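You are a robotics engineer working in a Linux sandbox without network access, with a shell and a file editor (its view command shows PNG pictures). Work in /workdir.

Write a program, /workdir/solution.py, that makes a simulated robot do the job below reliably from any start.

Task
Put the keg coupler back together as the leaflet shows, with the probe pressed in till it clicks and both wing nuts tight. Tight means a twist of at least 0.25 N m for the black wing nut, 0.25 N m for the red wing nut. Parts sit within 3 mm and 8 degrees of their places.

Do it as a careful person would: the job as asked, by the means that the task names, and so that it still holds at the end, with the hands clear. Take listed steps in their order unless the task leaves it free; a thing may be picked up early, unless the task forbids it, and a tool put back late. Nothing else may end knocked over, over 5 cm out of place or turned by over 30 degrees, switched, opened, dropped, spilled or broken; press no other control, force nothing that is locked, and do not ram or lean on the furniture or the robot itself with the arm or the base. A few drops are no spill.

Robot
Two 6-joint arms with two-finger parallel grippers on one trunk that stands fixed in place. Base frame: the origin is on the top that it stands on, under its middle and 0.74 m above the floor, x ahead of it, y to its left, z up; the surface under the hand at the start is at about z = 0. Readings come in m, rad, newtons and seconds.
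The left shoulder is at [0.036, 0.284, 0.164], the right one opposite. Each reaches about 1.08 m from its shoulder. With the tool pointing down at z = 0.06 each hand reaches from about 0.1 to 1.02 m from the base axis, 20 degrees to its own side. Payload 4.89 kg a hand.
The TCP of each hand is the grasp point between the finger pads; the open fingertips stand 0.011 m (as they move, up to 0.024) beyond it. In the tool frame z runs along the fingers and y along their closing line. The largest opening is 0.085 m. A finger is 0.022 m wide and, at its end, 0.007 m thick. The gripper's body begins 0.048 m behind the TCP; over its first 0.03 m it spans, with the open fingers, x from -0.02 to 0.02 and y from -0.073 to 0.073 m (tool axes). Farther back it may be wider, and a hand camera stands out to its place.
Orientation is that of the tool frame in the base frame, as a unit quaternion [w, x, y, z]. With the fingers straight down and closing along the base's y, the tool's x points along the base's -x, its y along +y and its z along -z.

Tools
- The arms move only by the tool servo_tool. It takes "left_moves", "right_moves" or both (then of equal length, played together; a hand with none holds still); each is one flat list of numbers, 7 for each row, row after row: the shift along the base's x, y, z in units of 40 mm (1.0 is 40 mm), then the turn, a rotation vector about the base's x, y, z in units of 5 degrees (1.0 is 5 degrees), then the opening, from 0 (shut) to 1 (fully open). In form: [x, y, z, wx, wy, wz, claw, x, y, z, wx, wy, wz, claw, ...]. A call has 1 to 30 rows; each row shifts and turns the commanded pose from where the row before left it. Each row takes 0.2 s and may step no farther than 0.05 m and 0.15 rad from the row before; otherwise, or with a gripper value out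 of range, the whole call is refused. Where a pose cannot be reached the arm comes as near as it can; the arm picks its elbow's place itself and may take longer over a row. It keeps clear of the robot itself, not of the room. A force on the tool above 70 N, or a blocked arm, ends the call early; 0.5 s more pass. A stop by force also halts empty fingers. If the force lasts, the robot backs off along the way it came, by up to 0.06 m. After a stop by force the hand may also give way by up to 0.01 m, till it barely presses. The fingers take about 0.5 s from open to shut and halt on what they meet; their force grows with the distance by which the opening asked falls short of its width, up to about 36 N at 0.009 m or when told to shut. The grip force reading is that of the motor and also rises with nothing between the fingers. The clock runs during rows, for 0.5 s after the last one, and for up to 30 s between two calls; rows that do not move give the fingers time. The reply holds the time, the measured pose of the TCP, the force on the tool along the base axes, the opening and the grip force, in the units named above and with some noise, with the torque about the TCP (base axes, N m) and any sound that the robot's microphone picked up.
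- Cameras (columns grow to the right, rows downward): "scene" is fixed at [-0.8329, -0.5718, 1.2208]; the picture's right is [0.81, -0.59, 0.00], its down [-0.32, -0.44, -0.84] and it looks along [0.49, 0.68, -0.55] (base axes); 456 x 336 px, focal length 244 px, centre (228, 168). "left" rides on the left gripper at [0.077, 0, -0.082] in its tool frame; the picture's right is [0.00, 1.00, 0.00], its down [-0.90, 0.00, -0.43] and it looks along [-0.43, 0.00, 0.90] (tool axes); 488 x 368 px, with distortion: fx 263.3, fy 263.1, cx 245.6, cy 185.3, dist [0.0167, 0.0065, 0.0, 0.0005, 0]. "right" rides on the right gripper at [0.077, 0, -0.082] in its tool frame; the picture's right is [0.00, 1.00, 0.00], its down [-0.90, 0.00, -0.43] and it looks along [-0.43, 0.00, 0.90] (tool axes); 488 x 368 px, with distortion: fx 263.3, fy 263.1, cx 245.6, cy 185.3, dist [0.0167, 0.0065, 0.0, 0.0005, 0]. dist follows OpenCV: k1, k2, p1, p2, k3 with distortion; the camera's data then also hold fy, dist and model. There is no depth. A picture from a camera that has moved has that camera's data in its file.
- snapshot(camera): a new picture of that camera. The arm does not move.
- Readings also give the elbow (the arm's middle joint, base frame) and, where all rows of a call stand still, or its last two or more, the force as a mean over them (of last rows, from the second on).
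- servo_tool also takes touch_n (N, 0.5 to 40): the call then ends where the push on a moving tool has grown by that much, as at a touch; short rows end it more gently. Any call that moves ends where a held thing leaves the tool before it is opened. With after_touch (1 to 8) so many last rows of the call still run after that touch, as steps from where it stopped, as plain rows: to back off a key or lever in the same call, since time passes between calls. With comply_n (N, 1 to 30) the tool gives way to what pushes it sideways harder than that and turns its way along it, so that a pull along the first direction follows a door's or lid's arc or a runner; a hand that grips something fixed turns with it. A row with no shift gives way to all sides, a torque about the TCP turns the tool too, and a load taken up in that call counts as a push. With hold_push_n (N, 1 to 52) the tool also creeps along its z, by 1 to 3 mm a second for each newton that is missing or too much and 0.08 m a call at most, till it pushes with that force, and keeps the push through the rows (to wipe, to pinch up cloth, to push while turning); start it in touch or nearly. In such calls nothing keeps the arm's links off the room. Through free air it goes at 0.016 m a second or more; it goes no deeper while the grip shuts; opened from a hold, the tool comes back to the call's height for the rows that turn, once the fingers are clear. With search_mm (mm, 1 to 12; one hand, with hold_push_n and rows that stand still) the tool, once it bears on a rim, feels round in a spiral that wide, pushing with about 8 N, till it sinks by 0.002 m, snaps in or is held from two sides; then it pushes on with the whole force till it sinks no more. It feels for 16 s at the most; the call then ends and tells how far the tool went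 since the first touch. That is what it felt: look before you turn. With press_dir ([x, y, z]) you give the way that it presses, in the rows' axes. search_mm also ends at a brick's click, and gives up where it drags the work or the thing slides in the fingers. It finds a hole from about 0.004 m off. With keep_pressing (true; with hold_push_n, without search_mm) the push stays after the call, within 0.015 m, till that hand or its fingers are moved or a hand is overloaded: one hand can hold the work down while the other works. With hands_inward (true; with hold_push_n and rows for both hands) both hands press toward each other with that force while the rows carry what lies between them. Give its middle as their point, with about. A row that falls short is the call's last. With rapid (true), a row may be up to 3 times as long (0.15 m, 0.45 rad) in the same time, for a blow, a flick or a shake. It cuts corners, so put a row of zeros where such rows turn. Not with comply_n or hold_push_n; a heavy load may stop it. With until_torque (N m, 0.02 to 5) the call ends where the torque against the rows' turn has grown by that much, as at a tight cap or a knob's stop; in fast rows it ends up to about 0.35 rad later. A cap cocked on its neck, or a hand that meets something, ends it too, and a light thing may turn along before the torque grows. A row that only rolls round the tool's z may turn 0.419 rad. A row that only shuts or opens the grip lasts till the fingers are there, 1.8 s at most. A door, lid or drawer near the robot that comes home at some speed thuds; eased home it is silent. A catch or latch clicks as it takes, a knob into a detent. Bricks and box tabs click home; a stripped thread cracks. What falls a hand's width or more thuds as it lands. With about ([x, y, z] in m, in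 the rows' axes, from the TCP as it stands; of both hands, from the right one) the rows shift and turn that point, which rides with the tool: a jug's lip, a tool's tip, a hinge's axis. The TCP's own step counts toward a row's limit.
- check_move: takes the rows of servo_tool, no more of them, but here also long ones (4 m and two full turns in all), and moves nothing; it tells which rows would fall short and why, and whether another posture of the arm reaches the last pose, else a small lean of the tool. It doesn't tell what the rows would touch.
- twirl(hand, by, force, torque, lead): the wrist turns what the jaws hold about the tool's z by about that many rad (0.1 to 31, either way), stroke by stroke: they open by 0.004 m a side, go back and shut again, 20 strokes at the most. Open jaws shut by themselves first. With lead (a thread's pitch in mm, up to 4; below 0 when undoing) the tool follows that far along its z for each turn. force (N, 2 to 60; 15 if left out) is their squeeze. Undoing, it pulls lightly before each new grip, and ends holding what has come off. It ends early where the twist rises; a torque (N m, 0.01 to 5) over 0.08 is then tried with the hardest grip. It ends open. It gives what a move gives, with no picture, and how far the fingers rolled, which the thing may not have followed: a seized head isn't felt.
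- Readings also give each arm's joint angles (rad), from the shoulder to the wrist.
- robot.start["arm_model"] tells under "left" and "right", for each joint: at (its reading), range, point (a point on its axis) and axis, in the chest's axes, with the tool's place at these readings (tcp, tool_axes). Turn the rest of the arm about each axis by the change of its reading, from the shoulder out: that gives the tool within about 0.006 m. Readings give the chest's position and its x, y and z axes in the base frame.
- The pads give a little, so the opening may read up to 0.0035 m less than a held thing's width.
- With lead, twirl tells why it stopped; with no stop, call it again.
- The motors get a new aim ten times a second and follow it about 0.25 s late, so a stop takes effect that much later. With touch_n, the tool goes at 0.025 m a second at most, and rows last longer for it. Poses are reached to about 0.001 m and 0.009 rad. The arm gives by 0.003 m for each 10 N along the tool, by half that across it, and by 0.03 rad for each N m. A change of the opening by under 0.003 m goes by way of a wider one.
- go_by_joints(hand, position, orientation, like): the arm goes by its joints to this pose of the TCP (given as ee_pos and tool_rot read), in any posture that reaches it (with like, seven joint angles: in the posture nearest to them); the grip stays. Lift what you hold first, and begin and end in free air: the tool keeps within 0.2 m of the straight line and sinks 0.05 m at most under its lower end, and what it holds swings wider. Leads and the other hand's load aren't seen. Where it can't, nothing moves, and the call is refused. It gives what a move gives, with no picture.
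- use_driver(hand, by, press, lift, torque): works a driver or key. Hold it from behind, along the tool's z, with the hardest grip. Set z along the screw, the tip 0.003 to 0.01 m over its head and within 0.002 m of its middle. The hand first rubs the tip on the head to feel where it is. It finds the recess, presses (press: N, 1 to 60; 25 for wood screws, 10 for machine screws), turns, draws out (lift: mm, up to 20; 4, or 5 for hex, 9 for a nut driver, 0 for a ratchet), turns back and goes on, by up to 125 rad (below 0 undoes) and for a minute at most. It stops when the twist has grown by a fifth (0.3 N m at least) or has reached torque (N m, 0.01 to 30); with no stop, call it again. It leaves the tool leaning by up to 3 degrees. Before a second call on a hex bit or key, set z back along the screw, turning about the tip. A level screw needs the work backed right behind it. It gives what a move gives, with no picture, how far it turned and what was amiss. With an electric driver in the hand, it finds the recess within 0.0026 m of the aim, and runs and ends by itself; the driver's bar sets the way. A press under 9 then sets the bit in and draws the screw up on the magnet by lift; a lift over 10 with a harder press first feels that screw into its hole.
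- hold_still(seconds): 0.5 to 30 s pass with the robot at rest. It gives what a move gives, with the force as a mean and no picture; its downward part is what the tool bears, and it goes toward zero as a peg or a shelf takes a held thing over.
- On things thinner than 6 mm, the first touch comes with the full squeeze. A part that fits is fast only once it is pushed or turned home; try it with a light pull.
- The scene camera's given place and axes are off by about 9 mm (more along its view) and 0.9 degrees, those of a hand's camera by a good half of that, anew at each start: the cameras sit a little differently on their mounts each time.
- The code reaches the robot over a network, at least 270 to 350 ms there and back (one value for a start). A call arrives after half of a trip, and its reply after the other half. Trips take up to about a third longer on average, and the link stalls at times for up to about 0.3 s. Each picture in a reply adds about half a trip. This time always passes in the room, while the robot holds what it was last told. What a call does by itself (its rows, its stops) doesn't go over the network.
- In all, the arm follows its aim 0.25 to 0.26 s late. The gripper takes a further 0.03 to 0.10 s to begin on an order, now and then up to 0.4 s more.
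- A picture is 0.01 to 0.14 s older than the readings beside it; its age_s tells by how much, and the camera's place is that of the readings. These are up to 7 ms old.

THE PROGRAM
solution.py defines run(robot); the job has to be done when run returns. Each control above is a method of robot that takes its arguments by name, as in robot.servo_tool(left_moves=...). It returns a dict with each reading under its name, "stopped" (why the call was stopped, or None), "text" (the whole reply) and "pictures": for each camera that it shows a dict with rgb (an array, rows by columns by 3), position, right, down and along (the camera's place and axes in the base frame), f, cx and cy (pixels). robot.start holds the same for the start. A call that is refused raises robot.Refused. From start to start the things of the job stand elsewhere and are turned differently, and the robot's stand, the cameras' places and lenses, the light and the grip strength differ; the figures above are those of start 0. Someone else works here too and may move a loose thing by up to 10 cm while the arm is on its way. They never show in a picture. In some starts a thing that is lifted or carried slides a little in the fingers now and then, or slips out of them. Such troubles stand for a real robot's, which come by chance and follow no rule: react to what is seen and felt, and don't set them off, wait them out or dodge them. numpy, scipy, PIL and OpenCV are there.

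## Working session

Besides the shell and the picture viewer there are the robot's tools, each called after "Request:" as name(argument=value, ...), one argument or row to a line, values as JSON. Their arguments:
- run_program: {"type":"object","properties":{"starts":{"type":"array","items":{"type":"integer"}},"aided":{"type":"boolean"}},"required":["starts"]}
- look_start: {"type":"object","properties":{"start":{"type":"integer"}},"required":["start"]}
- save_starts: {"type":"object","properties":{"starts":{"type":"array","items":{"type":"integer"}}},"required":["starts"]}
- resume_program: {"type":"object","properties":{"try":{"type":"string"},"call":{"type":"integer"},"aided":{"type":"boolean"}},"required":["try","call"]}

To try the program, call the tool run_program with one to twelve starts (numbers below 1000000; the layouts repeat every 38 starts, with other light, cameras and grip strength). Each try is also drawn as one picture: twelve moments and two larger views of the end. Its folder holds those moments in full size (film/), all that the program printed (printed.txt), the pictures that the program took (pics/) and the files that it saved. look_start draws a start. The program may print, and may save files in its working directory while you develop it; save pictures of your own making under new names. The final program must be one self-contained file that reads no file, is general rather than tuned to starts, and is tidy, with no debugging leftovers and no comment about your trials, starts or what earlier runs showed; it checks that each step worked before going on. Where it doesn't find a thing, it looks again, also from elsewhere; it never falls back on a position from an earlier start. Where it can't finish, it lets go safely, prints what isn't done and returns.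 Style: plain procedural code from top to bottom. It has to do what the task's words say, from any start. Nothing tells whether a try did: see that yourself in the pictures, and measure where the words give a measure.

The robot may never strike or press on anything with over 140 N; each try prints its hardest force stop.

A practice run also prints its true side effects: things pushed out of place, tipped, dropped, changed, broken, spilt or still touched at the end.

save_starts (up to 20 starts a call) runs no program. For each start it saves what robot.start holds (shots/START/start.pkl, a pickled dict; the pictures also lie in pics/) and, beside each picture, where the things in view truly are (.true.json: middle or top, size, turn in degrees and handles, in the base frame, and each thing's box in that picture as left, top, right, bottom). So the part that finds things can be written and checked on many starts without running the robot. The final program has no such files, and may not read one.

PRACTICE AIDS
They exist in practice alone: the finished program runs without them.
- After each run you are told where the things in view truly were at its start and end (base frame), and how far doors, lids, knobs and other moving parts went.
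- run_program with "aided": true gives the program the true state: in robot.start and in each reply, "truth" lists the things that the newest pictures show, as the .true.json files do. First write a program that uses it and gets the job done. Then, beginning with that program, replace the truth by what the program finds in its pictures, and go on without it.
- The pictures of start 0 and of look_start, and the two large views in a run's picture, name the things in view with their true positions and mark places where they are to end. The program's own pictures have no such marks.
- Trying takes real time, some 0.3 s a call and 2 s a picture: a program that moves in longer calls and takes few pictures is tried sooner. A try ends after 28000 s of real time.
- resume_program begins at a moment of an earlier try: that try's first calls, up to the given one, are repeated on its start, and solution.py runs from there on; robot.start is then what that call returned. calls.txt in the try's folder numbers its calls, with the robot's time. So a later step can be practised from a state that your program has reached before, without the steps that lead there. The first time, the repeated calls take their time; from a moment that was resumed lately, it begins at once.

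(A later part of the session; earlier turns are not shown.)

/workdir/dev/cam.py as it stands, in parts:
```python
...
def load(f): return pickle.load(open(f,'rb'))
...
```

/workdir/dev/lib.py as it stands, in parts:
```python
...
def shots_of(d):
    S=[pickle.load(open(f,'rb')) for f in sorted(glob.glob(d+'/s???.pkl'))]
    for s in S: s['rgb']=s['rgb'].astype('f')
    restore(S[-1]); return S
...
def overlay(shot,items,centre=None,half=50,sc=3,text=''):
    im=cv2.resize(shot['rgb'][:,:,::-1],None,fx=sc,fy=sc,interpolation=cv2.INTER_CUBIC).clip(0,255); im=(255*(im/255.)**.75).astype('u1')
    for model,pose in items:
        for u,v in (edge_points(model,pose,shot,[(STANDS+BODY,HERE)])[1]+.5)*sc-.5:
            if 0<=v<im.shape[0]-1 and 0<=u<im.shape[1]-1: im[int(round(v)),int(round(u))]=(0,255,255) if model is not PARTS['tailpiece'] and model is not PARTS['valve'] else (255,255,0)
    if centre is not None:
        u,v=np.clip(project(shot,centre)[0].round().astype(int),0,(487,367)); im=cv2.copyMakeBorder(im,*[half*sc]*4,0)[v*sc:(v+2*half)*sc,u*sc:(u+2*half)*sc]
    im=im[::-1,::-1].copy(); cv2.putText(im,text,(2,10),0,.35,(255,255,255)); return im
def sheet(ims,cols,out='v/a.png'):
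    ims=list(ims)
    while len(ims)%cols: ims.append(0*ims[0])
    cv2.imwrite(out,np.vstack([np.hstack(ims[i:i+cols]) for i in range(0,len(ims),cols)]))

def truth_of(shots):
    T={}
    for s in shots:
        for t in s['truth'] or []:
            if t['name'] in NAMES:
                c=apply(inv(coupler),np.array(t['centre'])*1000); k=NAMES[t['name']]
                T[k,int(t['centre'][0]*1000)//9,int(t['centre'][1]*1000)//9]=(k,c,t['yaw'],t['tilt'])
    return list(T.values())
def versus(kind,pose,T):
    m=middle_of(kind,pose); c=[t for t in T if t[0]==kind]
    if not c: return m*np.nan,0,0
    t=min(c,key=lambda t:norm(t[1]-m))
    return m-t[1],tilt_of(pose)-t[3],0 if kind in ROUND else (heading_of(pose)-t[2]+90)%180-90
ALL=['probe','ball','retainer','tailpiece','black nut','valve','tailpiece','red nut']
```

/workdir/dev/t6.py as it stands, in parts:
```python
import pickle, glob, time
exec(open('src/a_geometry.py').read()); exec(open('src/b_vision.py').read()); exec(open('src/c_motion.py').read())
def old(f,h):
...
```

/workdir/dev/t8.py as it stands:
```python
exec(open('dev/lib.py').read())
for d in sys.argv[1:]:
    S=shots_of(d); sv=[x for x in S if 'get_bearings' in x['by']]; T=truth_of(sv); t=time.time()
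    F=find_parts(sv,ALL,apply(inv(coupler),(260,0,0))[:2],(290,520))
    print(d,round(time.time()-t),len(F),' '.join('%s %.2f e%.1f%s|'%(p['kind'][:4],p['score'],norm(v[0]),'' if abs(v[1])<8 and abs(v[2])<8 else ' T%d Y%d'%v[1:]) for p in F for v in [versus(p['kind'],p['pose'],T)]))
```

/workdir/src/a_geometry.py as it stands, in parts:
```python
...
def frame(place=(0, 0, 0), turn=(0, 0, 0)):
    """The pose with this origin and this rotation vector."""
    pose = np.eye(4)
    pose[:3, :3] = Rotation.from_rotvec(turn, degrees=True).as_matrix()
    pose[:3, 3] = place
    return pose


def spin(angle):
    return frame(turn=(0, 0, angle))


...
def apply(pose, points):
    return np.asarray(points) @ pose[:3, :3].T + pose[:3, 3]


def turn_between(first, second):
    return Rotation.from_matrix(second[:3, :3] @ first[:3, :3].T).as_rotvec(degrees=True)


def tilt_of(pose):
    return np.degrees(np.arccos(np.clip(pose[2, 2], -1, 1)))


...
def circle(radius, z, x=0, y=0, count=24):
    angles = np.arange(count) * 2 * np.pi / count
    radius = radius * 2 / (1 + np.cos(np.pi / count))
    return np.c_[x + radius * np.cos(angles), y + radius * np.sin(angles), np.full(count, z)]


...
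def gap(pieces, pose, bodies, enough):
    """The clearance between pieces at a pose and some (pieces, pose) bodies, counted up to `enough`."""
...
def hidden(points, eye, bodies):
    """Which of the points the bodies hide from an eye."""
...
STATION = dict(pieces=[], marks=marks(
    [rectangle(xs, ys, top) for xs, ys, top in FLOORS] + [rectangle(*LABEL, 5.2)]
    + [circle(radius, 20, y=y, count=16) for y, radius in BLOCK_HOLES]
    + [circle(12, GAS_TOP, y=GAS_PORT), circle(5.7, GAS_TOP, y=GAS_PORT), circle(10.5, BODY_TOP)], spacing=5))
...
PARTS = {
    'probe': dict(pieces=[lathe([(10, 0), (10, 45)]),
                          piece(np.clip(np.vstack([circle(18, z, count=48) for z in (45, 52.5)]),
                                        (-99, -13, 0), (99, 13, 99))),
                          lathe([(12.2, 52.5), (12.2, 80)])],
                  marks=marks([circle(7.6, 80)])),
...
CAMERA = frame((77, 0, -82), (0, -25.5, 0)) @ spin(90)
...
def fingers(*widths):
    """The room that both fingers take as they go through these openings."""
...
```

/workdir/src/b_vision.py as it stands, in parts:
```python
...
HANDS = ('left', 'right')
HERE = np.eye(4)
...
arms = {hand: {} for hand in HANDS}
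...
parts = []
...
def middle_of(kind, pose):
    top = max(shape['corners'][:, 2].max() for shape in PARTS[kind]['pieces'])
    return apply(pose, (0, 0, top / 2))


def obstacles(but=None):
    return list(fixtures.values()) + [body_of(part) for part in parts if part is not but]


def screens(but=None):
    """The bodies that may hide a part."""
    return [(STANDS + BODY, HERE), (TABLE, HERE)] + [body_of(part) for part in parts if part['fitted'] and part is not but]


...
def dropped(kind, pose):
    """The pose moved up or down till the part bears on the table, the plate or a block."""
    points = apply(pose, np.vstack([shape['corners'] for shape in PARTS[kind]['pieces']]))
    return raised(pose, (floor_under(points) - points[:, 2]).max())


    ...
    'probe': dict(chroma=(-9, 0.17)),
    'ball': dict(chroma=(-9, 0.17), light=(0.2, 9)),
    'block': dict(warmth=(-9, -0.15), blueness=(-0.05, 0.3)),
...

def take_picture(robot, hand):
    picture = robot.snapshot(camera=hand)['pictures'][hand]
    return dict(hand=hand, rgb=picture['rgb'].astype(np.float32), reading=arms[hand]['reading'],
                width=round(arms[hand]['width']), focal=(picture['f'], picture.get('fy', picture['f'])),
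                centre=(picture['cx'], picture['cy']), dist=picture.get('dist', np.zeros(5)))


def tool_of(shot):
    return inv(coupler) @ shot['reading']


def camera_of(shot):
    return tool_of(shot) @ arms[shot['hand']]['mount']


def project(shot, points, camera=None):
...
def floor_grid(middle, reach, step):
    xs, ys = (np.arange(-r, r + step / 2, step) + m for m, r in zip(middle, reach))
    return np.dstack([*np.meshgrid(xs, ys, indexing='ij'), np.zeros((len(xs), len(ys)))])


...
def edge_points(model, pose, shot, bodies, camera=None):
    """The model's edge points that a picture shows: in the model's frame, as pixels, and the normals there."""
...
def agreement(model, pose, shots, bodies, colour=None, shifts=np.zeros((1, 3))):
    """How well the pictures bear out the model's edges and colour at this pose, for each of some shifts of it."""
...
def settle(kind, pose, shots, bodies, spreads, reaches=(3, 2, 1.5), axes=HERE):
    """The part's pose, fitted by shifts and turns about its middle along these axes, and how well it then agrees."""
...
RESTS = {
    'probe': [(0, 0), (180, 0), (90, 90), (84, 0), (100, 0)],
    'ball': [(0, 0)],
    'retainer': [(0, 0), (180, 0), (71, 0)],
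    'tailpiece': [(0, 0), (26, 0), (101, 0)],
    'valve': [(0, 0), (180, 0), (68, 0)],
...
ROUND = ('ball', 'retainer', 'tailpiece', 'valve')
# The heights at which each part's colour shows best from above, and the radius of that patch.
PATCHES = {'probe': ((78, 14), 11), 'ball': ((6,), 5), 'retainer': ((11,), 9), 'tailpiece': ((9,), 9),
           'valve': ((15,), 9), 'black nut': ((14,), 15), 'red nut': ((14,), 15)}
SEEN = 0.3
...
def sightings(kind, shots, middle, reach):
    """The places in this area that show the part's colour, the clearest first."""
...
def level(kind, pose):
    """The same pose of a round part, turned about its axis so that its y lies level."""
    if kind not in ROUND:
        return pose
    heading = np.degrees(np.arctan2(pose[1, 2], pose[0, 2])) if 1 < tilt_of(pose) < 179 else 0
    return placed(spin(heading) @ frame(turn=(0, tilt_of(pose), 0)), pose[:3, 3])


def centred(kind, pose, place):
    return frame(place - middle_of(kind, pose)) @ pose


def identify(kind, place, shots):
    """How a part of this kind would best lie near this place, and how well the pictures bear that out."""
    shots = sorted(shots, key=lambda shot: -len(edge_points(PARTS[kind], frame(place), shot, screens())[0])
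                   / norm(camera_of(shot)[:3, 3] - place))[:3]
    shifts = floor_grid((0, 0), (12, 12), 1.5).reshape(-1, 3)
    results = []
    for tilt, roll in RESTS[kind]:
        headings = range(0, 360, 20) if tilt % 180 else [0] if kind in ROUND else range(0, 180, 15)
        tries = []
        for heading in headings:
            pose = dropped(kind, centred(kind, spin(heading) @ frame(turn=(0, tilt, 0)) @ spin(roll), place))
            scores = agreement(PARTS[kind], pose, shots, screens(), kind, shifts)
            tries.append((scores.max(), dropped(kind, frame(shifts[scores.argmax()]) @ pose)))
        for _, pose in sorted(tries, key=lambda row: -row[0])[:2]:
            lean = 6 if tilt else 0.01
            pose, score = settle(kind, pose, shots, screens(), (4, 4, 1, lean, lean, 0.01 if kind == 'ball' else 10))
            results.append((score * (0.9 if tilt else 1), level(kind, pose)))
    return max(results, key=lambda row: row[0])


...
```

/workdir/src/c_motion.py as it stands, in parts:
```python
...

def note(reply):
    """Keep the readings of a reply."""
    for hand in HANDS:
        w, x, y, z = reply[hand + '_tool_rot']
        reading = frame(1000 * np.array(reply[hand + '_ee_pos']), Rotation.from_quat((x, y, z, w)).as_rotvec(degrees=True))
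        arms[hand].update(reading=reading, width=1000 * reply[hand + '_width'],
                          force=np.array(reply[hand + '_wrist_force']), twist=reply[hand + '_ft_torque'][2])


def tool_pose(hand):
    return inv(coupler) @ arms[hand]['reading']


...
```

```bash
cd /workdir && cat > dev/t9.py <<'E'
exec(open('dev/lib.py').read())
S=shots_of(sys.argv[1]); sv=[x for x in S if 'get_bearings' in x['by']]
ims=[]
for s in sv:
    a=agreement(STATION,HERE,[s],screens())[0]
    im=overlay(s,[(STATION,HERE)],sc=1,text='%s %.2f'%(s['hand'],a)); ims.append(im)
sheet(ims,4)
for h in HANDS:
    e=inv(CAMERA)@arms[h]['mount']; print(h,e[:3,3].round(1),turn_between(HERE,e).round(2))
E
python dev/t9.py runs/019_start18; (python dev/t8.py runs/019_start{0,3,5,18} > /tmp/a.txt & python dev/t8.py runs/019_start{9,11,14,17} > /tmp/b.txt; wait); cat /tmp/a.txt /tmp/b.txt
```

```text
left [ 3.3 -2.8  9.7] [-0.29 -0.37  0.23]
right [ 3.4 -6.7 -7.1] [0.13 0.23 0.23]
runs/019_start0 33 8 ball 0.85 e0.7| reta 0.76 e1.2| red  0.75 e0.8| valv 0.70 e0.7| tail 0.64 e0.5| tail 0.63 e1.1| blac 0.56 e0.7| prob 0.23 e356.6 T97 Y-86|
runs/019_start3 43 8 reta 0.81 e0.4| valv 0.79 e0.7| ball 0.75 e0.5| red  0.71 e1.3| tail 0.62 e0.6| tail 0.60 e0.7| prob 0.59 e1.4| blac 0.49 e2.4|
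runs/019_start5 42 8 ball 0.84 e0.7| reta 0.68 e0.6| red  0.67 e0.5| tail 0.67 e0.9| tail 0.54 e0.7| blac 0.51 e0.6| prob 0.48 e0.8| valv 0.47 e0.8|
runs/019_start18 44 8 reta 0.77 e1.2| red  0.77 e1.5| tail 0.65 e0.3| ball 0.64 e1.4| valv 0.62 e0.9| blac 0.58 e0.5| tail 0.43 e1.1| prob 0.21 e143.0 T90 Y15|
runs/019_start9 28 8 reta 0.77 e0.3| valv 0.74 e0.4| red  0.73 e0.5| tail 0.57 e0.6| tail 0.56 e1.3| blac 0.51 e0.9| prob 0.48 e0.8| ball 0.25 e394.7|
runs/019_start11 40 8 ball 0.84 e0.6| reta 0.76 e1.3| red  0.76 e1.3| valv 0.69 e0.8| tail 0.65 e0.5| tail 0.57 e0.4| blac 0.55 e0.9| prob 0.26 e227.4 T0 Y-85|
runs/019_start14 44 8 valv 0.83 e0.6| ball 0.77 e0.9| reta 0.74 e1.1| red  0.74 e1.0| tail 0.68 e0.4| prob 0.64 e0.3| blac 0.63 e2.2| tail 0.58 e1.0|
runs/019_start17 43 8 ball 0.80 e0.3| red  0.70 e0.7| reta 0.69 e0.2| tail 0.60 e0.9| tail 0.53 e1.1| blac 0.48 e0.3| valv 0.45 e0.8| prob 0.24 e270.6 T102 Y-35|
```

View /workdir/v/a.png

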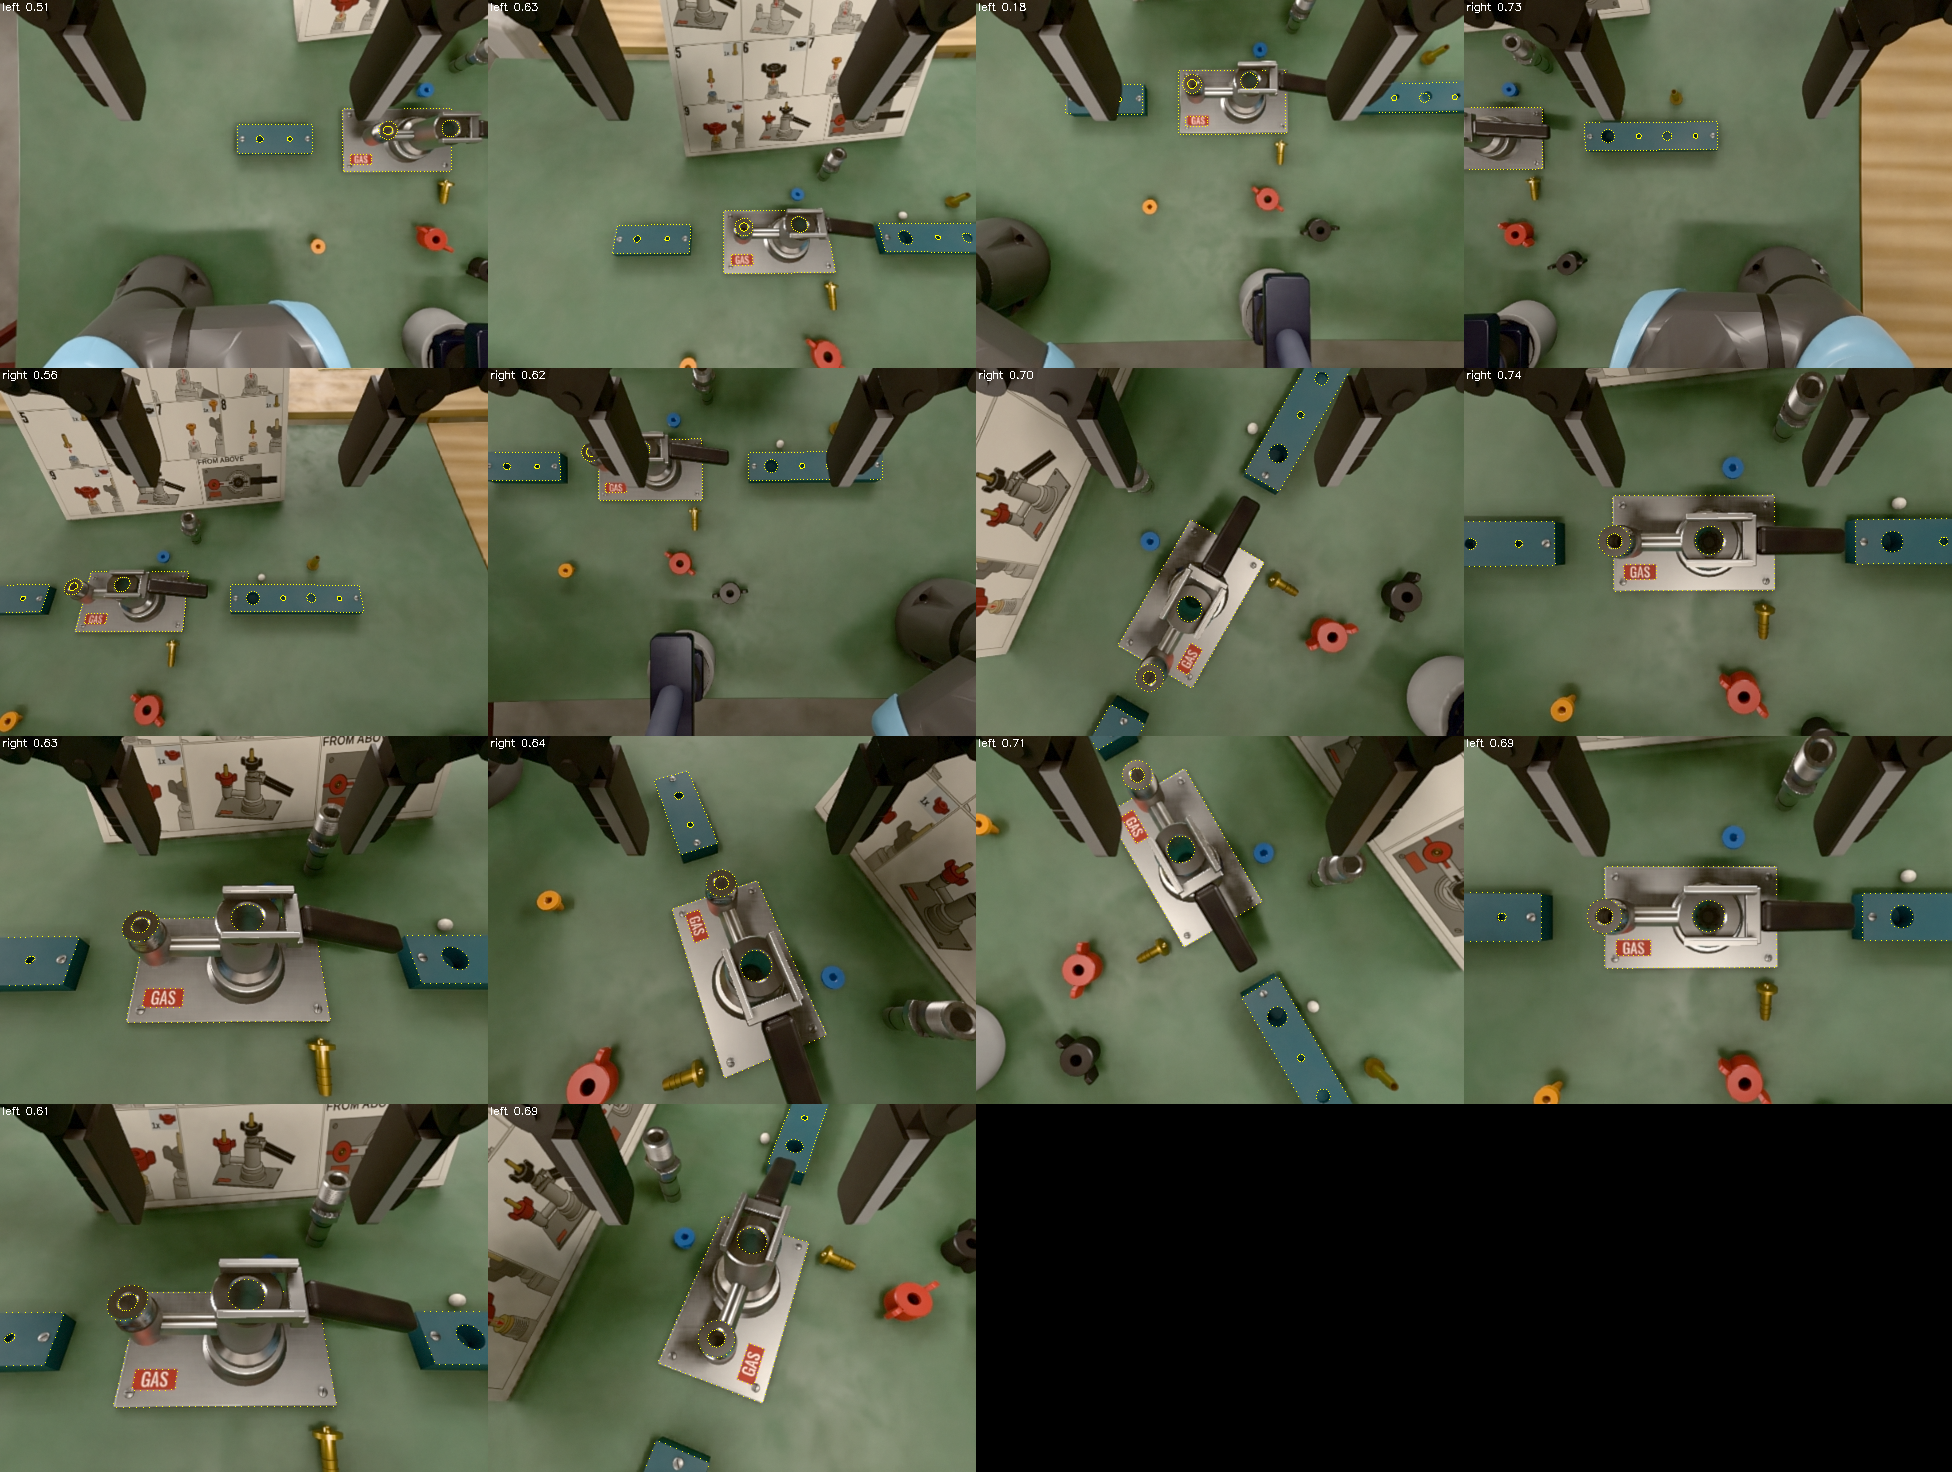

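```bash
cd /workdir && head -20 runs/019_start18/calls.txt | cut -c1-200; ls runs/019_start18/pics | head -12; cat > dev/t10.py <<'E'
exec(open('dev/lib.py').read())
import os
for d in sys.argv[1:]:
    S=shots_of(d)
    J=sorted(f for f in glob.glob(d+'/pics/*.json') if 'true' not in f and not os.path.basename(f).startswith('000'))
    out={'left':[], 'right':[]}
    assert len(J)==len(S),(len(J),len(S))
    for s,j in zip(S,J):
        c=json.load(open(j)); C=np.eye(4); C[:3,:3]=np.array([c['right'],c['down'],c['along']]).T; C[:3,3]=np.array(c['position'])*1000
        e=inv(s['reading']@CAMERA)@C
        a=s['arms'][s['hand']]; 
        print(s['n'],s['hand'],e[:3,3].round(1),turn_between(HERE,e).round(2),'aim-read',(a['aim']-a['reading'])[:3,3].round(1),turn_between(a['reading'],a['aim']).round(2), c.get('age_s'))
E
python dev/t10.py runs/019_start18
```

```text
1 1.7 s servo_tool
2 3.6 s servo_tool
3 4.0 s check_move
4 7.8 s servo_tool
5 8.3 s check_move
6 12.5 s servo_tool
7 12.9 s snapshot
8 13.4 s check_move
9 16.6 s servo_tool
10 17.0 s snapshot
11 17.6 s check_move
12 20.7 s servo_tool
13 21.1 s snapshot
14 21.7 s check_move
15 25.6 s servo_tool
16 25.9 s check_move
17 29.1 s servo_tool
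18 29.5 s snapshot
19 30.2 s check_move
20 33.2 s servo_tool
000_left.json
000_left.png
000_right.json
000_right.png
000_scene.json
000_scene.png
008_left.json
008_left.png
012_left.json
012_left.png
016_left.json
016_left.png
0 left [0.  1.  0.9] [-0.    0.12 -0.03] aim-read [ 0.6 -0.4 -0.3] [ 0.08  0.15 -0.02] 0.027
1 left [0.1 0.7 1.6] [-0.03  0.1   0.01] aim-read [-0.7 -0.3 -0.8] [0.09 0.   0.09] 0.023
2 left [-0.9  1.6  1.1] [ 0.26  0.56 -0.02] aim-read [0.4 0.1 0.4] [0.21 0.07 0.13] 0.042
3 right [1.5 0.  0.9] [-0.07  0.09 -0.02] aim-read [0.4 0.2 0.1] [ 0.04 -0.03  0.17] 0.046
4 right [ 1.4 -0.   1.3] [-0.1   0.05  0.09] aim-read [-0.4 -0.5 -0. ] [-0.09 -0.26 -0.26] 0.029
5 right [ 1.2 -0.   0.9] [-0.04  0.14 -0.1 ] aim-read [ 0.3 -0.9 -0.6] [0.1  0.07 0.06] 0.028
6 right [ 0.5 -1.1  0.8] [ 0.06  0.07 -0.01] aim-read [-0.1 -0.4 -0.4] [ 0.06  0.11 -0.06] 0.021
7 right [ 1.4 -0.1  0.6] [-0.02  0.11 -0.07] aim-read [-0.2  0.5  0.6] [ 0.1  -0.12  0.17] 0.035
8 right [ 1.  -0.3  0.6] [-0.06  0.16  0.07] aim-read [ 0.  -0.   0.1] [ 0.17 -0.22  0.14] 0.027
9 right [0.1 1.1 1.3] [-0.08  0.04 -0.02] aim-read [ 0.4  0.7 -0.2] [ 0.08  0.03 -0.06] 0.028
10 left [-1.2  0.1  1.2] [-0.17 -0.01 -0.03] aim-read [-0.7 -0.1 -0.2] [ 0.05 -0.16 -0.01] 0.03
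11 left [-0.3  1.1  2.3] [ 0.03  0.17 -0.01] aim-read [-0.2 -0.2 -0.2] [ 0.23  0.07 -0.1 ] 0.034
12 left [0.1 0.6 1.6] [-0.02  0.05  0.01] aim-read [ 0.1 -0.3 -0. ] [-0.08 -0.14 -0.15] 0.023
13 left [ 0.9 -0.1  1.4] [ 0.03  0.09 -0.09] aim-read [ 0.1 -0.5 -0.3] [-0.01 -0.02 -0.08] 0.034
14 left [-0.4  0.7  1.1] [-0.11  0.09  0.04] aim-read [-0.3 -0.5  0. ] [-0.08 -0.03  0.02] 0.029
15 left [-0.4  0.3  2. ] [-0.05  0.1   0.09] aim-read [-0.  -0.6  0.5] [ 0.02 -0.04 -0.17] 0.022
16 left [0.  1.1 1.2] [-0.07  0.1  -0.04] aim-read [-1.1  0.3  0.4] [ 0.08  0.15 -0.02] 0.053
17 left [-0.3  0.6  1.7] [0.01 0.14 0.1 ] aim-read [-0.8 -0.4 -0.2] [ 0.17 -0.   -0.09] 0.048
18 left [-0.1  1.1  1.3] [-0.07  0.01  0.  ] aim-read [-0.1 -0.2 -0.1] [-0.1   0.07 -0.07] 0.041
19 left [-0.5  0.7  1.6] [-0.01  0.13 -0.03] aim-read [ 0.5 -0.1 -0.2] [ 0.   -0.09  0.26] 0.03
20 right [ 1.1 -0.   0.8] [-0.02  0.11 -0.03] aim-read [ 0.7  0.6 -0.7] [-0.12  0.07 -0.15] 0.029
21 right [ 1.4 -0.5  0.8] [-0.1   0.1  -0.01] aim-read [-0.2  0.5 -0.1] [-0.18  0.05  0.06] 0.048
22 right [ 1.3 -0.8  1. ] [-0.02  0.16  0.03] aim-read [0.8 0.1 0.7] [-0.02 -0.07 -0.04] 0.025
23 right [ 1.  -0.3  1.1] [-0.05  0.1   0.05] aim-read [0.2 0.  0.2] [ 0.01  0.13 -0.09] 0.048
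24 right [ 1.5 -0.   0.8] [-0.11  0.12 -0.04] aim-read [ 0.3  0.2 -0.4] [ 0.08  0.07 -0.02] 0.037
25 right [ 1.  -0.1  1.1] [-0.09  0.11  0.01] aim-read [-0.1  0.   0.1] [-0.01 -0.1   0.13] 0.021
26 right [1.5 0.1 0.8] [ 0.04  0.03 -0.1 ] aim-read [-0.4  0.2  0.3] [-0.17 -0.03  0.04] 0.04
27 right [ 1.  -0.4  0.5] [0.04 0.11 0.01] aim-read [-0.2 -0.1  0.1] [-0.01 -0.05  0.08] 0.037
28 right [1.3 0.  0.9] [-0.05  0.05 -0.05] aim-read [-1.2  0.1 -0.3] [ 0.1  -0.03  0.06] 0.026
29 right [ 0.9 -0.6  1.1] [0.01 0.16 0.02] aim-read [ 0.1 -0.1 -0.4] [0.07 0.05 0.09] 0.036
```

```bash
cd /workdir && cat > dev/t11.py <<'E'
exec(open('dev/lib.py').read())
kind=sys.argv[1]; rows=[]
for d in sys.argv[2:]:
    S=shots_of(d); sv=[x for x in S if 'get_bearings' in x['by']]; T=truth_of(sv)
    t=[t for t in T if t[0]==kind][0]; pose=centred(kind,spin(t[2]),t[1])
    pl=sightings(kind,sv,apply(inv(coupler),(260,0,0))[:2],(290,520))
    print(d,t[1].round(),len(pl),[(i,norm((p-t[1])[:2]).round()) for i,p in enumerate(pl) if norm((p-t[1])[:2])<25], round(identify(kind,t[1],sv)[0],2))
    vis=[s for s in sv if len(edge_points(PARTS[kind],pose,s,screens())[0])>30][:7]
    ims=[overlay(s,[],t[1],half=40,sc=2,text='%d %.2f'%(s['n'],agreement(PARTS[kind],pose,[s],screens())[0])) for s in vis]
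    rows+=ims+[ims[0]*0]*(7-len(ims))
sheet(rows,7)
E
python dev/t11.py probe runs/019_start{0,18,11,17,3,5,9}
```

```text
runs/019_start0 [ -91. -301.   40.] 125 [(5, np.float64(11.0)), (35, np.float64(7.0))] 0.63
runs/019_start18 [116. -78.  41.] 114 [(8, np.float64(16.0))] 0.26
runs/019_start11 [-197. -189.   40.] 94 [(10, np.float64(10.0)), (47, np.float64(17.0))] 0.56
runs/019_start17 [-239.   -8.   40.] 115 [(17, np.float64(9.0))] 0.54
runs/019_start3 [-192. -147.   40.] 114 [(1, np.float64(12.0)), (63, np.float64(21.0))] 0.59
runs/019_start5 [  98. -245.   40.] 109 [(1, np.float64(13.0))] 0.48
runs/019_start9 [ 189. -350.   40.] 117 [(0, np.float64(14.0)), (6, np.float64(24.0))] 0.48
```

View /workdir/v/a.png

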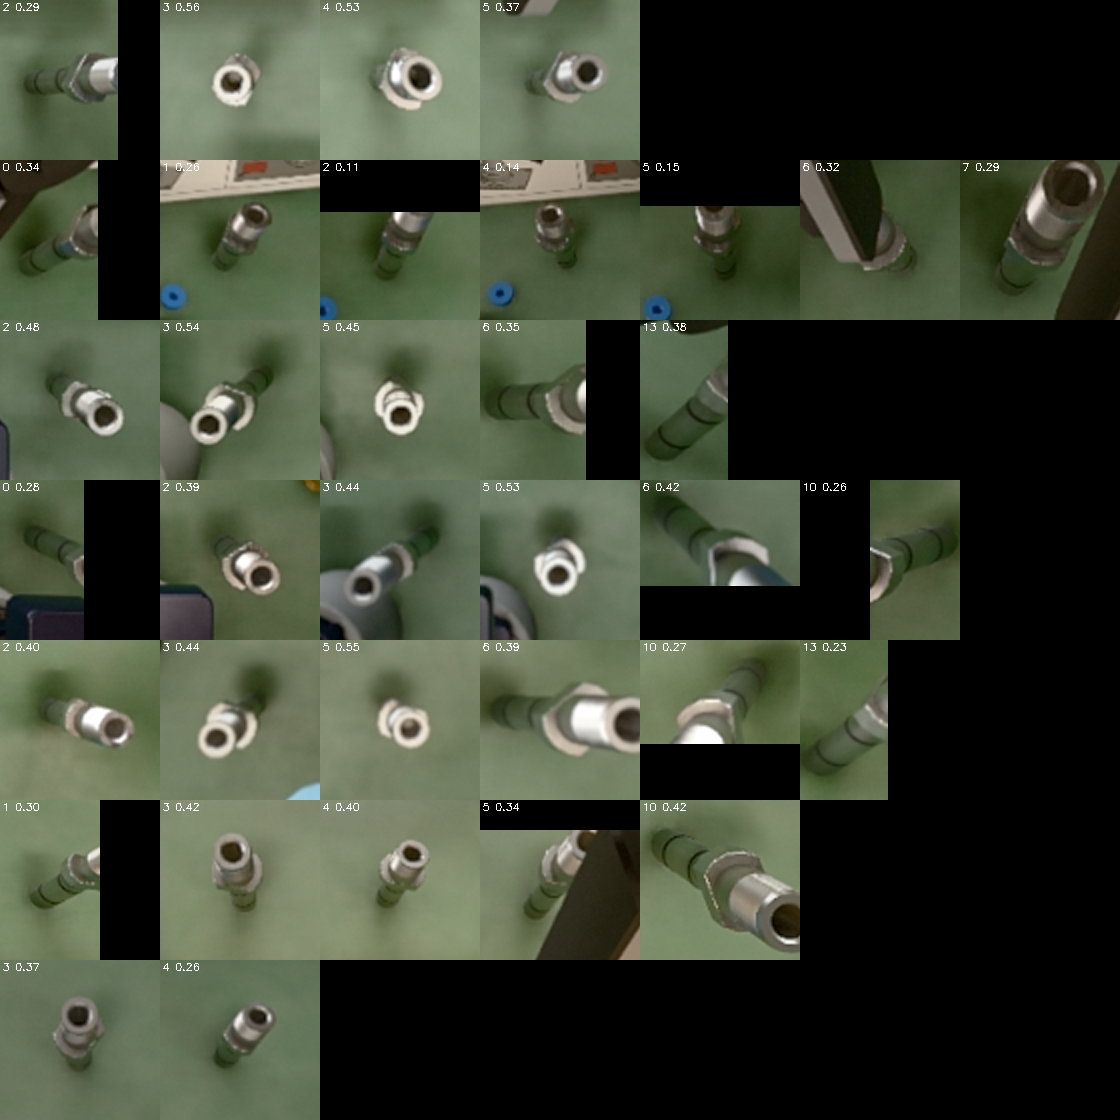

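```bash
cd /workdir && python dev/t11.py ball runs/019_start9 runs/018_start8 runs/018_start6 runs/019_start17
```

```text
runs/019_start9 [ -34. -297.    6.] 41 [(6, np.float64(1.0))] 0.47
runs/018_start8 [ -31. -273.    6.] 37 [(13, np.float64(3.0))] 0.43
runs/018_start6 [ -18. -181.   26.] 50 [(0, np.float64(2.0))] 0.84
runs/019_start17 [-95. -64.   6.] 38 [(0, np.float64(1.0))] 0.8
```

View /workdir/v/a.png

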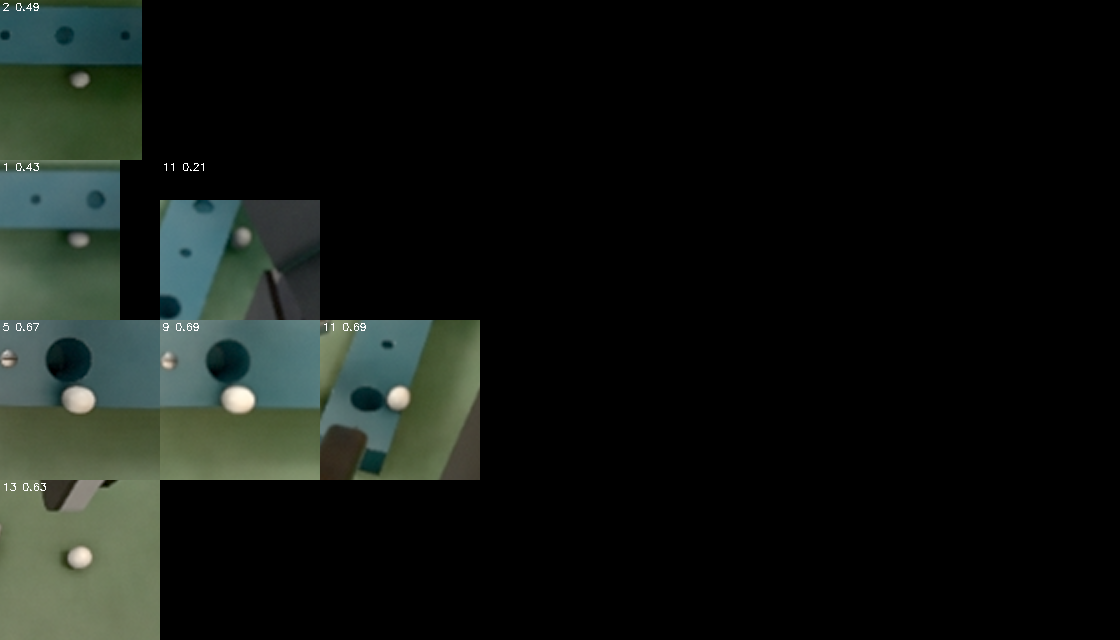

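```bash
cd /workdir && python - <<'E'
import re
s=open('src/b_vision.py').read()
s=s.replace("""    'ball': dict(chroma=(-9, 0.17), light=(0.2, 9)),""","""    'ball': dict(chroma=(-9, 0.17), light=(0.0, 9)),""")
s=s.replace("""PATCHES = {'probe': ((78, 14), 11)""","""PATCHES = {'probe': ((68, 14), 11)""")
s=s.replace("""def take_picture(robot, hand):
    picture =""","""def note(reply):
    \"\"\"Keep the readings of a reply.\"\"\"
    for hand in HANDS:
        w, x, y, z = reply[hand + '_tool_rot']
        reading = frame(1000 * np.array(reply[hand + '_ee_pos']), Rotation.from_quat((x, y, z, w)).as_rotvec(degrees=True))
        arms[hand].update(reading=reading, width=1000 * reply[hand + '_width'],
                          force=np.array(reply[hand + '_wrist_force']), twist=reply[hand + '_ft_torque'][2])


def take_picture(robot, hand):
    note(robot.hold_still(seconds=0.5))
    picture =""")
i=s.index("def identify(")
s=s[:i]+'''def best_shots(place, shots):
    """The three pictures that show most of a place, and from nearest."""
    around = place + np.vstack([circle(10, z, count=6) for z in (-4, 4)])

    def worth(shot):
        eye = camera_of(shot)[:3, 3]
        seen = (abs(project(shot, around) - shot['centre']) < np.array(shot['centre']) - 12).all(1)
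        if seen.any():
            seen &= ~hidden(around, eye, screens() + [(fingers(shot['width']), tool_of(shot))])
        return seen.mean() ** 2 / norm(eye - place)

    return sorted(shots, key=worth, reverse=True)[:3]


def slid(kind, pose, place, shots):
    """How well a part that is turned like this agrees at best near a place, and its pose there."""
    shifts = floor_grid((0, 0), (12, 12), 1.5).reshape(-1, 3)
    pose = dropped(kind, centred(kind, pose, place))
    scores = agreement(PARTS[kind], pose, shots, screens(), kind, shifts)
    return scores.max(), dropped(kind, frame(shifts[scores.argmax()]) @ pose)


def leeway(kind, pose, shift, rise):
    """How far a part's pose may be off along and about each axis."""
    lean = 6 if tilt_of(pose) > 1 else 0.01
    return shift, shift, rise, lean, lean, 0.01 if kind == 'ball' else 10


def identify(kind, place, shots):
    """How well the pictures bear out a part of this kind near this place, and how it would lie there."""
    results = []
    for tilt, roll in RESTS[kind]:
        headings = range(0, 360, 20) if tilt % 180 else [0] if kind in ROUND else range(0, 180, 15)
        tries = [slid(kind, spin(heading) @ frame(turn=(0, tilt, 0)) @ spin(roll), place, shots) for heading in headings]
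        for _, pose in sorted(tries, key=lambda row: -row[0])[:2]:
            pose, score = settle(kind, pose, shots, screens(), leeway(kind, pose, 4, 1))
            results.append((score * (0.9 if tilt else 1), level(kind, pose)))
        if max(score for score, _ in results) > 2 * SEEN:
            break
    return max(results, key=lambda row: row[0])


def find_parts(shots, wanted, middle, reach, dismissed):
    """Add the loose parts in this area to those known, of the wanted kinds and no more of each than are wanted."""
    candidates = []
    for kind in dict.fromkeys(wanted):
        known = [spot for other, spot in dismissed if other == kind] + [middle_of(part['kind'], part['pose']) for part in loose()]
        places = [(place, best_shots(place, shots)) for place in sightings(kind, shots, middle, reach)[:40]
                  if all(norm((place - spot)[:2]) > 12 for spot in known)]
        order = np.argsort([-slid(kind, HERE, *place)[0] - 0.3 / (1 + rank) for rank, place in enumerate(places)])
        for number in order[:wanted.count(kind) + 2]:
            candidates.append((*identify(kind, *places[number]), kind))
            if sum(row[0] > 1.5 * SEEN and row[2] == kind for row in candidates) >= wanted.count(kind):
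                break
    wanted = list(wanted)
    for score, pose, kind in sorted(candidates, key=lambda row: -row[0]):
        if score > SEEN and kind in wanted and gap(PARTS[kind]['pieces'], pose, map(body_of, parts), 0) > -3:
            parts.append(dict(kind=kind, pose=pose, fitted=False, score=score))
            wanted.remove(kind)
'''
s=s.replace('''def obstacles(but=None):''','''def loose(kind=None):
    return [part for part in parts if not part['fitted'] and kind in (None, part['kind'])]


def forget(part):
    parts[:] = [other for other in parts if other is not part]


def obstacles(but=None):''')
open('src/b_vision.py','w').write(s)
s=open('src/c_motion.py').read()
i=s.index("def note("); j=s.index("def tool_pose")
s=s[:i]+s[j:]
open('src/c_motion.py','w').write(s)
E
cat > dev/t8.py <<'E'
exec(open('dev/lib.py').read())
for d in sys.argv[1:]:
    S=shots_of(d); sv=[x for x in S if 'get_bearings' in x['by']]; T=truth_of(sv); t=time.time(); parts[:]=[]
    find_parts(sv,ALL,apply(inv(coupler),(260,0,0))[:2],(290,520),[]); F=parts
    print(d,round(time.time()-t),len(F),' '.join('%s %.2f e%.1f%s|'%(p['kind'][:4],p['score'],norm(v[0]),'' if abs(v[1])<8 and abs(v[2])<8 else ' T%d Y%d'%v[1:]) for p in F for v in [versus(p['kind'],p['pose'],T)]))
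E
export OMP_NUM_THREADS=1; (python dev/t8.py runs/019_start{0,3,5,18} runs/018_start{6,8} > /tmp/a.txt & python dev/t8.py runs/019_start{9,11,14,17} runs/018_start{13,19} > /tmp/b.txt; wait); cat /tmp/a.txt /tmp/b.txt
```

```text
runs/019_start0 15 8 ball 0.85 e0.7| reta 0.83 e1.3| red  0.75 e0.8| valv 0.70 e0.7| tail 0.63 e1.1| prob 0.63 e0.2| tail 0.62 e0.6| blac 0.56 e0.7|
runs/019_start3 10 8 ball 0.84 e0.7| reta 0.81 e0.4| valv 0.75 e1.4| red  0.66 e1.2| tail 0.66 e0.9| tail 0.64 e1.0| blac 0.63 e2.2| prob 0.61 e2.0|
runs/019_start5 17 8 ball 0.84 e0.7| reta 0.71 e0.6| tail 0.67 e0.9| red  0.66 e0.9| tail 0.61 e0.7| blac 0.53 e0.8| prob 0.48 e0.8| valv 0.40 e0.8|
runs/019_start18 18 7 reta 0.82 e1.1| ball 0.80 e0.3| red  0.77 e1.5| tail 0.65 e0.3| blac 0.63 e1.1| valv 0.61 e1.5| tail 0.52 e0.7|
runs/018_start6 13 8 ball 0.86 e0.4| red  0.75 e0.5| valv 0.62 e0.7| tail 0.60 e0.4| tail 0.57 e0.4| prob 0.53 e0.7| reta 0.52 e0.7| blac 0.51 e0.8|
runs/018_start8 11 8 reta 0.76 e1.2| valv 0.71 e0.7| tail 0.71 e0.5| red  0.69 e1.0| prob 0.61 e0.6| ball 0.60 e1.0| blac 0.49 e0.6| tail 0.46 e0.3|
runs/019_start9 18 8 reta 0.78 e0.4| valv 0.74 e0.4| red  0.71 e0.3| ball 0.66 e0.4| tail 0.62 e1.8| blac 0.48 e0.7| prob 0.48 e0.8| tail 0.41 e0.9|
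runs/019_start11 17 8 ball 0.84 e0.6| reta 0.81 e2.0| red  0.77 e1.1| valv 0.71 e0.7| tail 0.65 e0.5| tail 0.58 e0.4| prob 0.57 e0.5| blac 0.55 e0.9|
runs/019_start14 13 8 valv 0.83 e0.6| ball 0.82 e0.9| reta 0.74 e1.1| red  0.74 e1.0| tail 0.68 e0.4| blac 0.63 e2.6| tail 0.61 e0.3| prob 0.53 e0.3|
runs/019_start17 21 8 reta 0.80 e0.8| ball 0.76 e0.3| red  0.70 e0.7| tail 0.60 e0.9| prob 0.54 e1.0| blac 0.48 e0.3| valv 0.42 e1.0| tail 0.39 e0.9|
runs/018_start13 9 8 ball 0.85 e0.2| reta 0.78 e0.6| tail 0.72 e0.3| valv 0.70 e0.9| red  0.70 e0.7| blac 0.63 e0.4| prob 0.62 e0.8| tail 0.56 e0.6|
runs/018_start19 15 8 ball 0.81 e1.3| reta 0.78 e1.4| valv 0.76 e0.5| red  0.73 e0.9| blac 0.61 e2.6| tail 0.54 e0.6| prob 0.49 e0.9| tail 0.47 e0.4|
```

```bash
cd /workdir && cat > dev/t12.py <<'E'
exec(open('dev/lib.py').read())
ims=[]
for d in sys.argv[1:]:
    S=shots_of(d); cu=[x for x in S if 'get_bearings' not in x['by']]; out=[]
    for a,b in zip(cu[::2],cu[1::2]):
        T=truth_of([a,b]); C=camera_of(a); 
        if not T: continue
        t=min(T,key=lambda t:norm(project(a,t[1])[0]-a['centre'])); kind=t[0]
        sc,pose=identify(kind,t[1]+(3,2,0),[a,b]); v=versus(kind,pose,T)
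        out.append('%s %.2f %s T%.0f Y%.0f'%(kind[:4],sc,v[0].round(1),v[1],v[2]))
        if d==sys.argv[1] or tilt_of(pose)>20: ims+= [overlay(s,[(PARTS[kind],pose)],t[1],half=45 if kind=='probe' or 1 else 30,sc=3) for s in (a,b)]
    print(d,'|'.join(out))
sheet(ims,6)
E
python dev/t12.py runs/019_start{3,18,17,9} runs/018_start6
```

```text
runs/019_start3 tail 0.69 [-0.2  0.1  0.4] T0 Y0|valv 0.65 [ 0.2  0.3 -0.7] T0 Y0|red  0.74 [-0.3  0.8 -0.6] T0 Y0|blac 0.44 [-0.   0.6  0.2] T0 Y9|ball 0.63 [0.1 0.2 0.6] T0 Y0|prob 0.62 [ 0.7 -0.1 -0.1] T0 Y0|tail 0.54 [-0.   0.1  0.7] T0 Y0|reta 0.75 [-0.   0.  -0.7] T0 Y0
runs/019_start18 valv 0.79 [ 0.1  0.  -0.8] T0 Y0|reta 0.74 [ 0.   0.  -0.4] T0 Y0|red  0.53 [ 0.  -0.3 -0.8] T0 Y8|tail 0.30 [-6.6  0.2  8.3] T-76 Y0|prob 0.36 [-0.5  0.6  0.1] T0 Y-0|blac 0.61 [-0.3 -0.1  0.3] T0 Y0|ball 0.60 [ 0.6  0.1 -0.3] T0 Y0|tail 0.58 [0.  0.3 0.4] T0 Y0
runs/019_start17 red  0.76 [ 0.2  0.  -0.1] T0 Y-0|tail 0.57 [-0.1  0.2  0.8] T0 Y0|valv 0.42 [0.6 0.4 0.7] T2 Y0|reta 0.79 [ 0.1  0.3 -0.5] T0 Y0|prob 0.59 [-0.4  0.1 -0.3] T0 Y3|ball 0.66 [0.5 0.3 0.4] T0 Y0|tail 0.58 [-0.1  0.3  0.8] T0 Y0|blac 0.60 [ 0.2 -0.1 -0.7] T0 Y-0
runs/019_start9 red  0.76 [ 0.1  0.1 -0.7] T0 Y0|blac 0.58 [ 0.4  0.  -0.8] T0 Y-0|valv 0.69 [ 0.1  0.1 -0.4] T0 Y0|reta 0.71 [ 0.   0.1 -0.9] T0 Y0|tail 0.50 [ 0.1 -0.2  0.7] T0 Y0|tail 0.58 [0. 0. 0.] T0 Y0|ball 0.50 [ 0.1 -0.2 -0. ] T0 Y0|prob 0.58 [ 0.4  0.4 -0.2] T0 Y1
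runs/018_start6 tail 0.57 [ 0.1 -0.1  0.1] T0 Y0|valv 0.76 [ 0.1  0.  -0.7] T0 Y0|blac 0.61 [-0.3 -0.6 -0.8] T0 Y-0|reta 0.50 [ 0.6  0.4 -0.2] T-3 Y0|red  0.74 [ 0.2  0.3 -0.4] T0 Y0|tail 0.55 [ 0.1 -0.3  0.3] T0 Y0|ball 0.65 [0.2 0.2 0.3] T0 Y0|prob 0.43 [0.9 0.1 0.1] T0 Y-2
```

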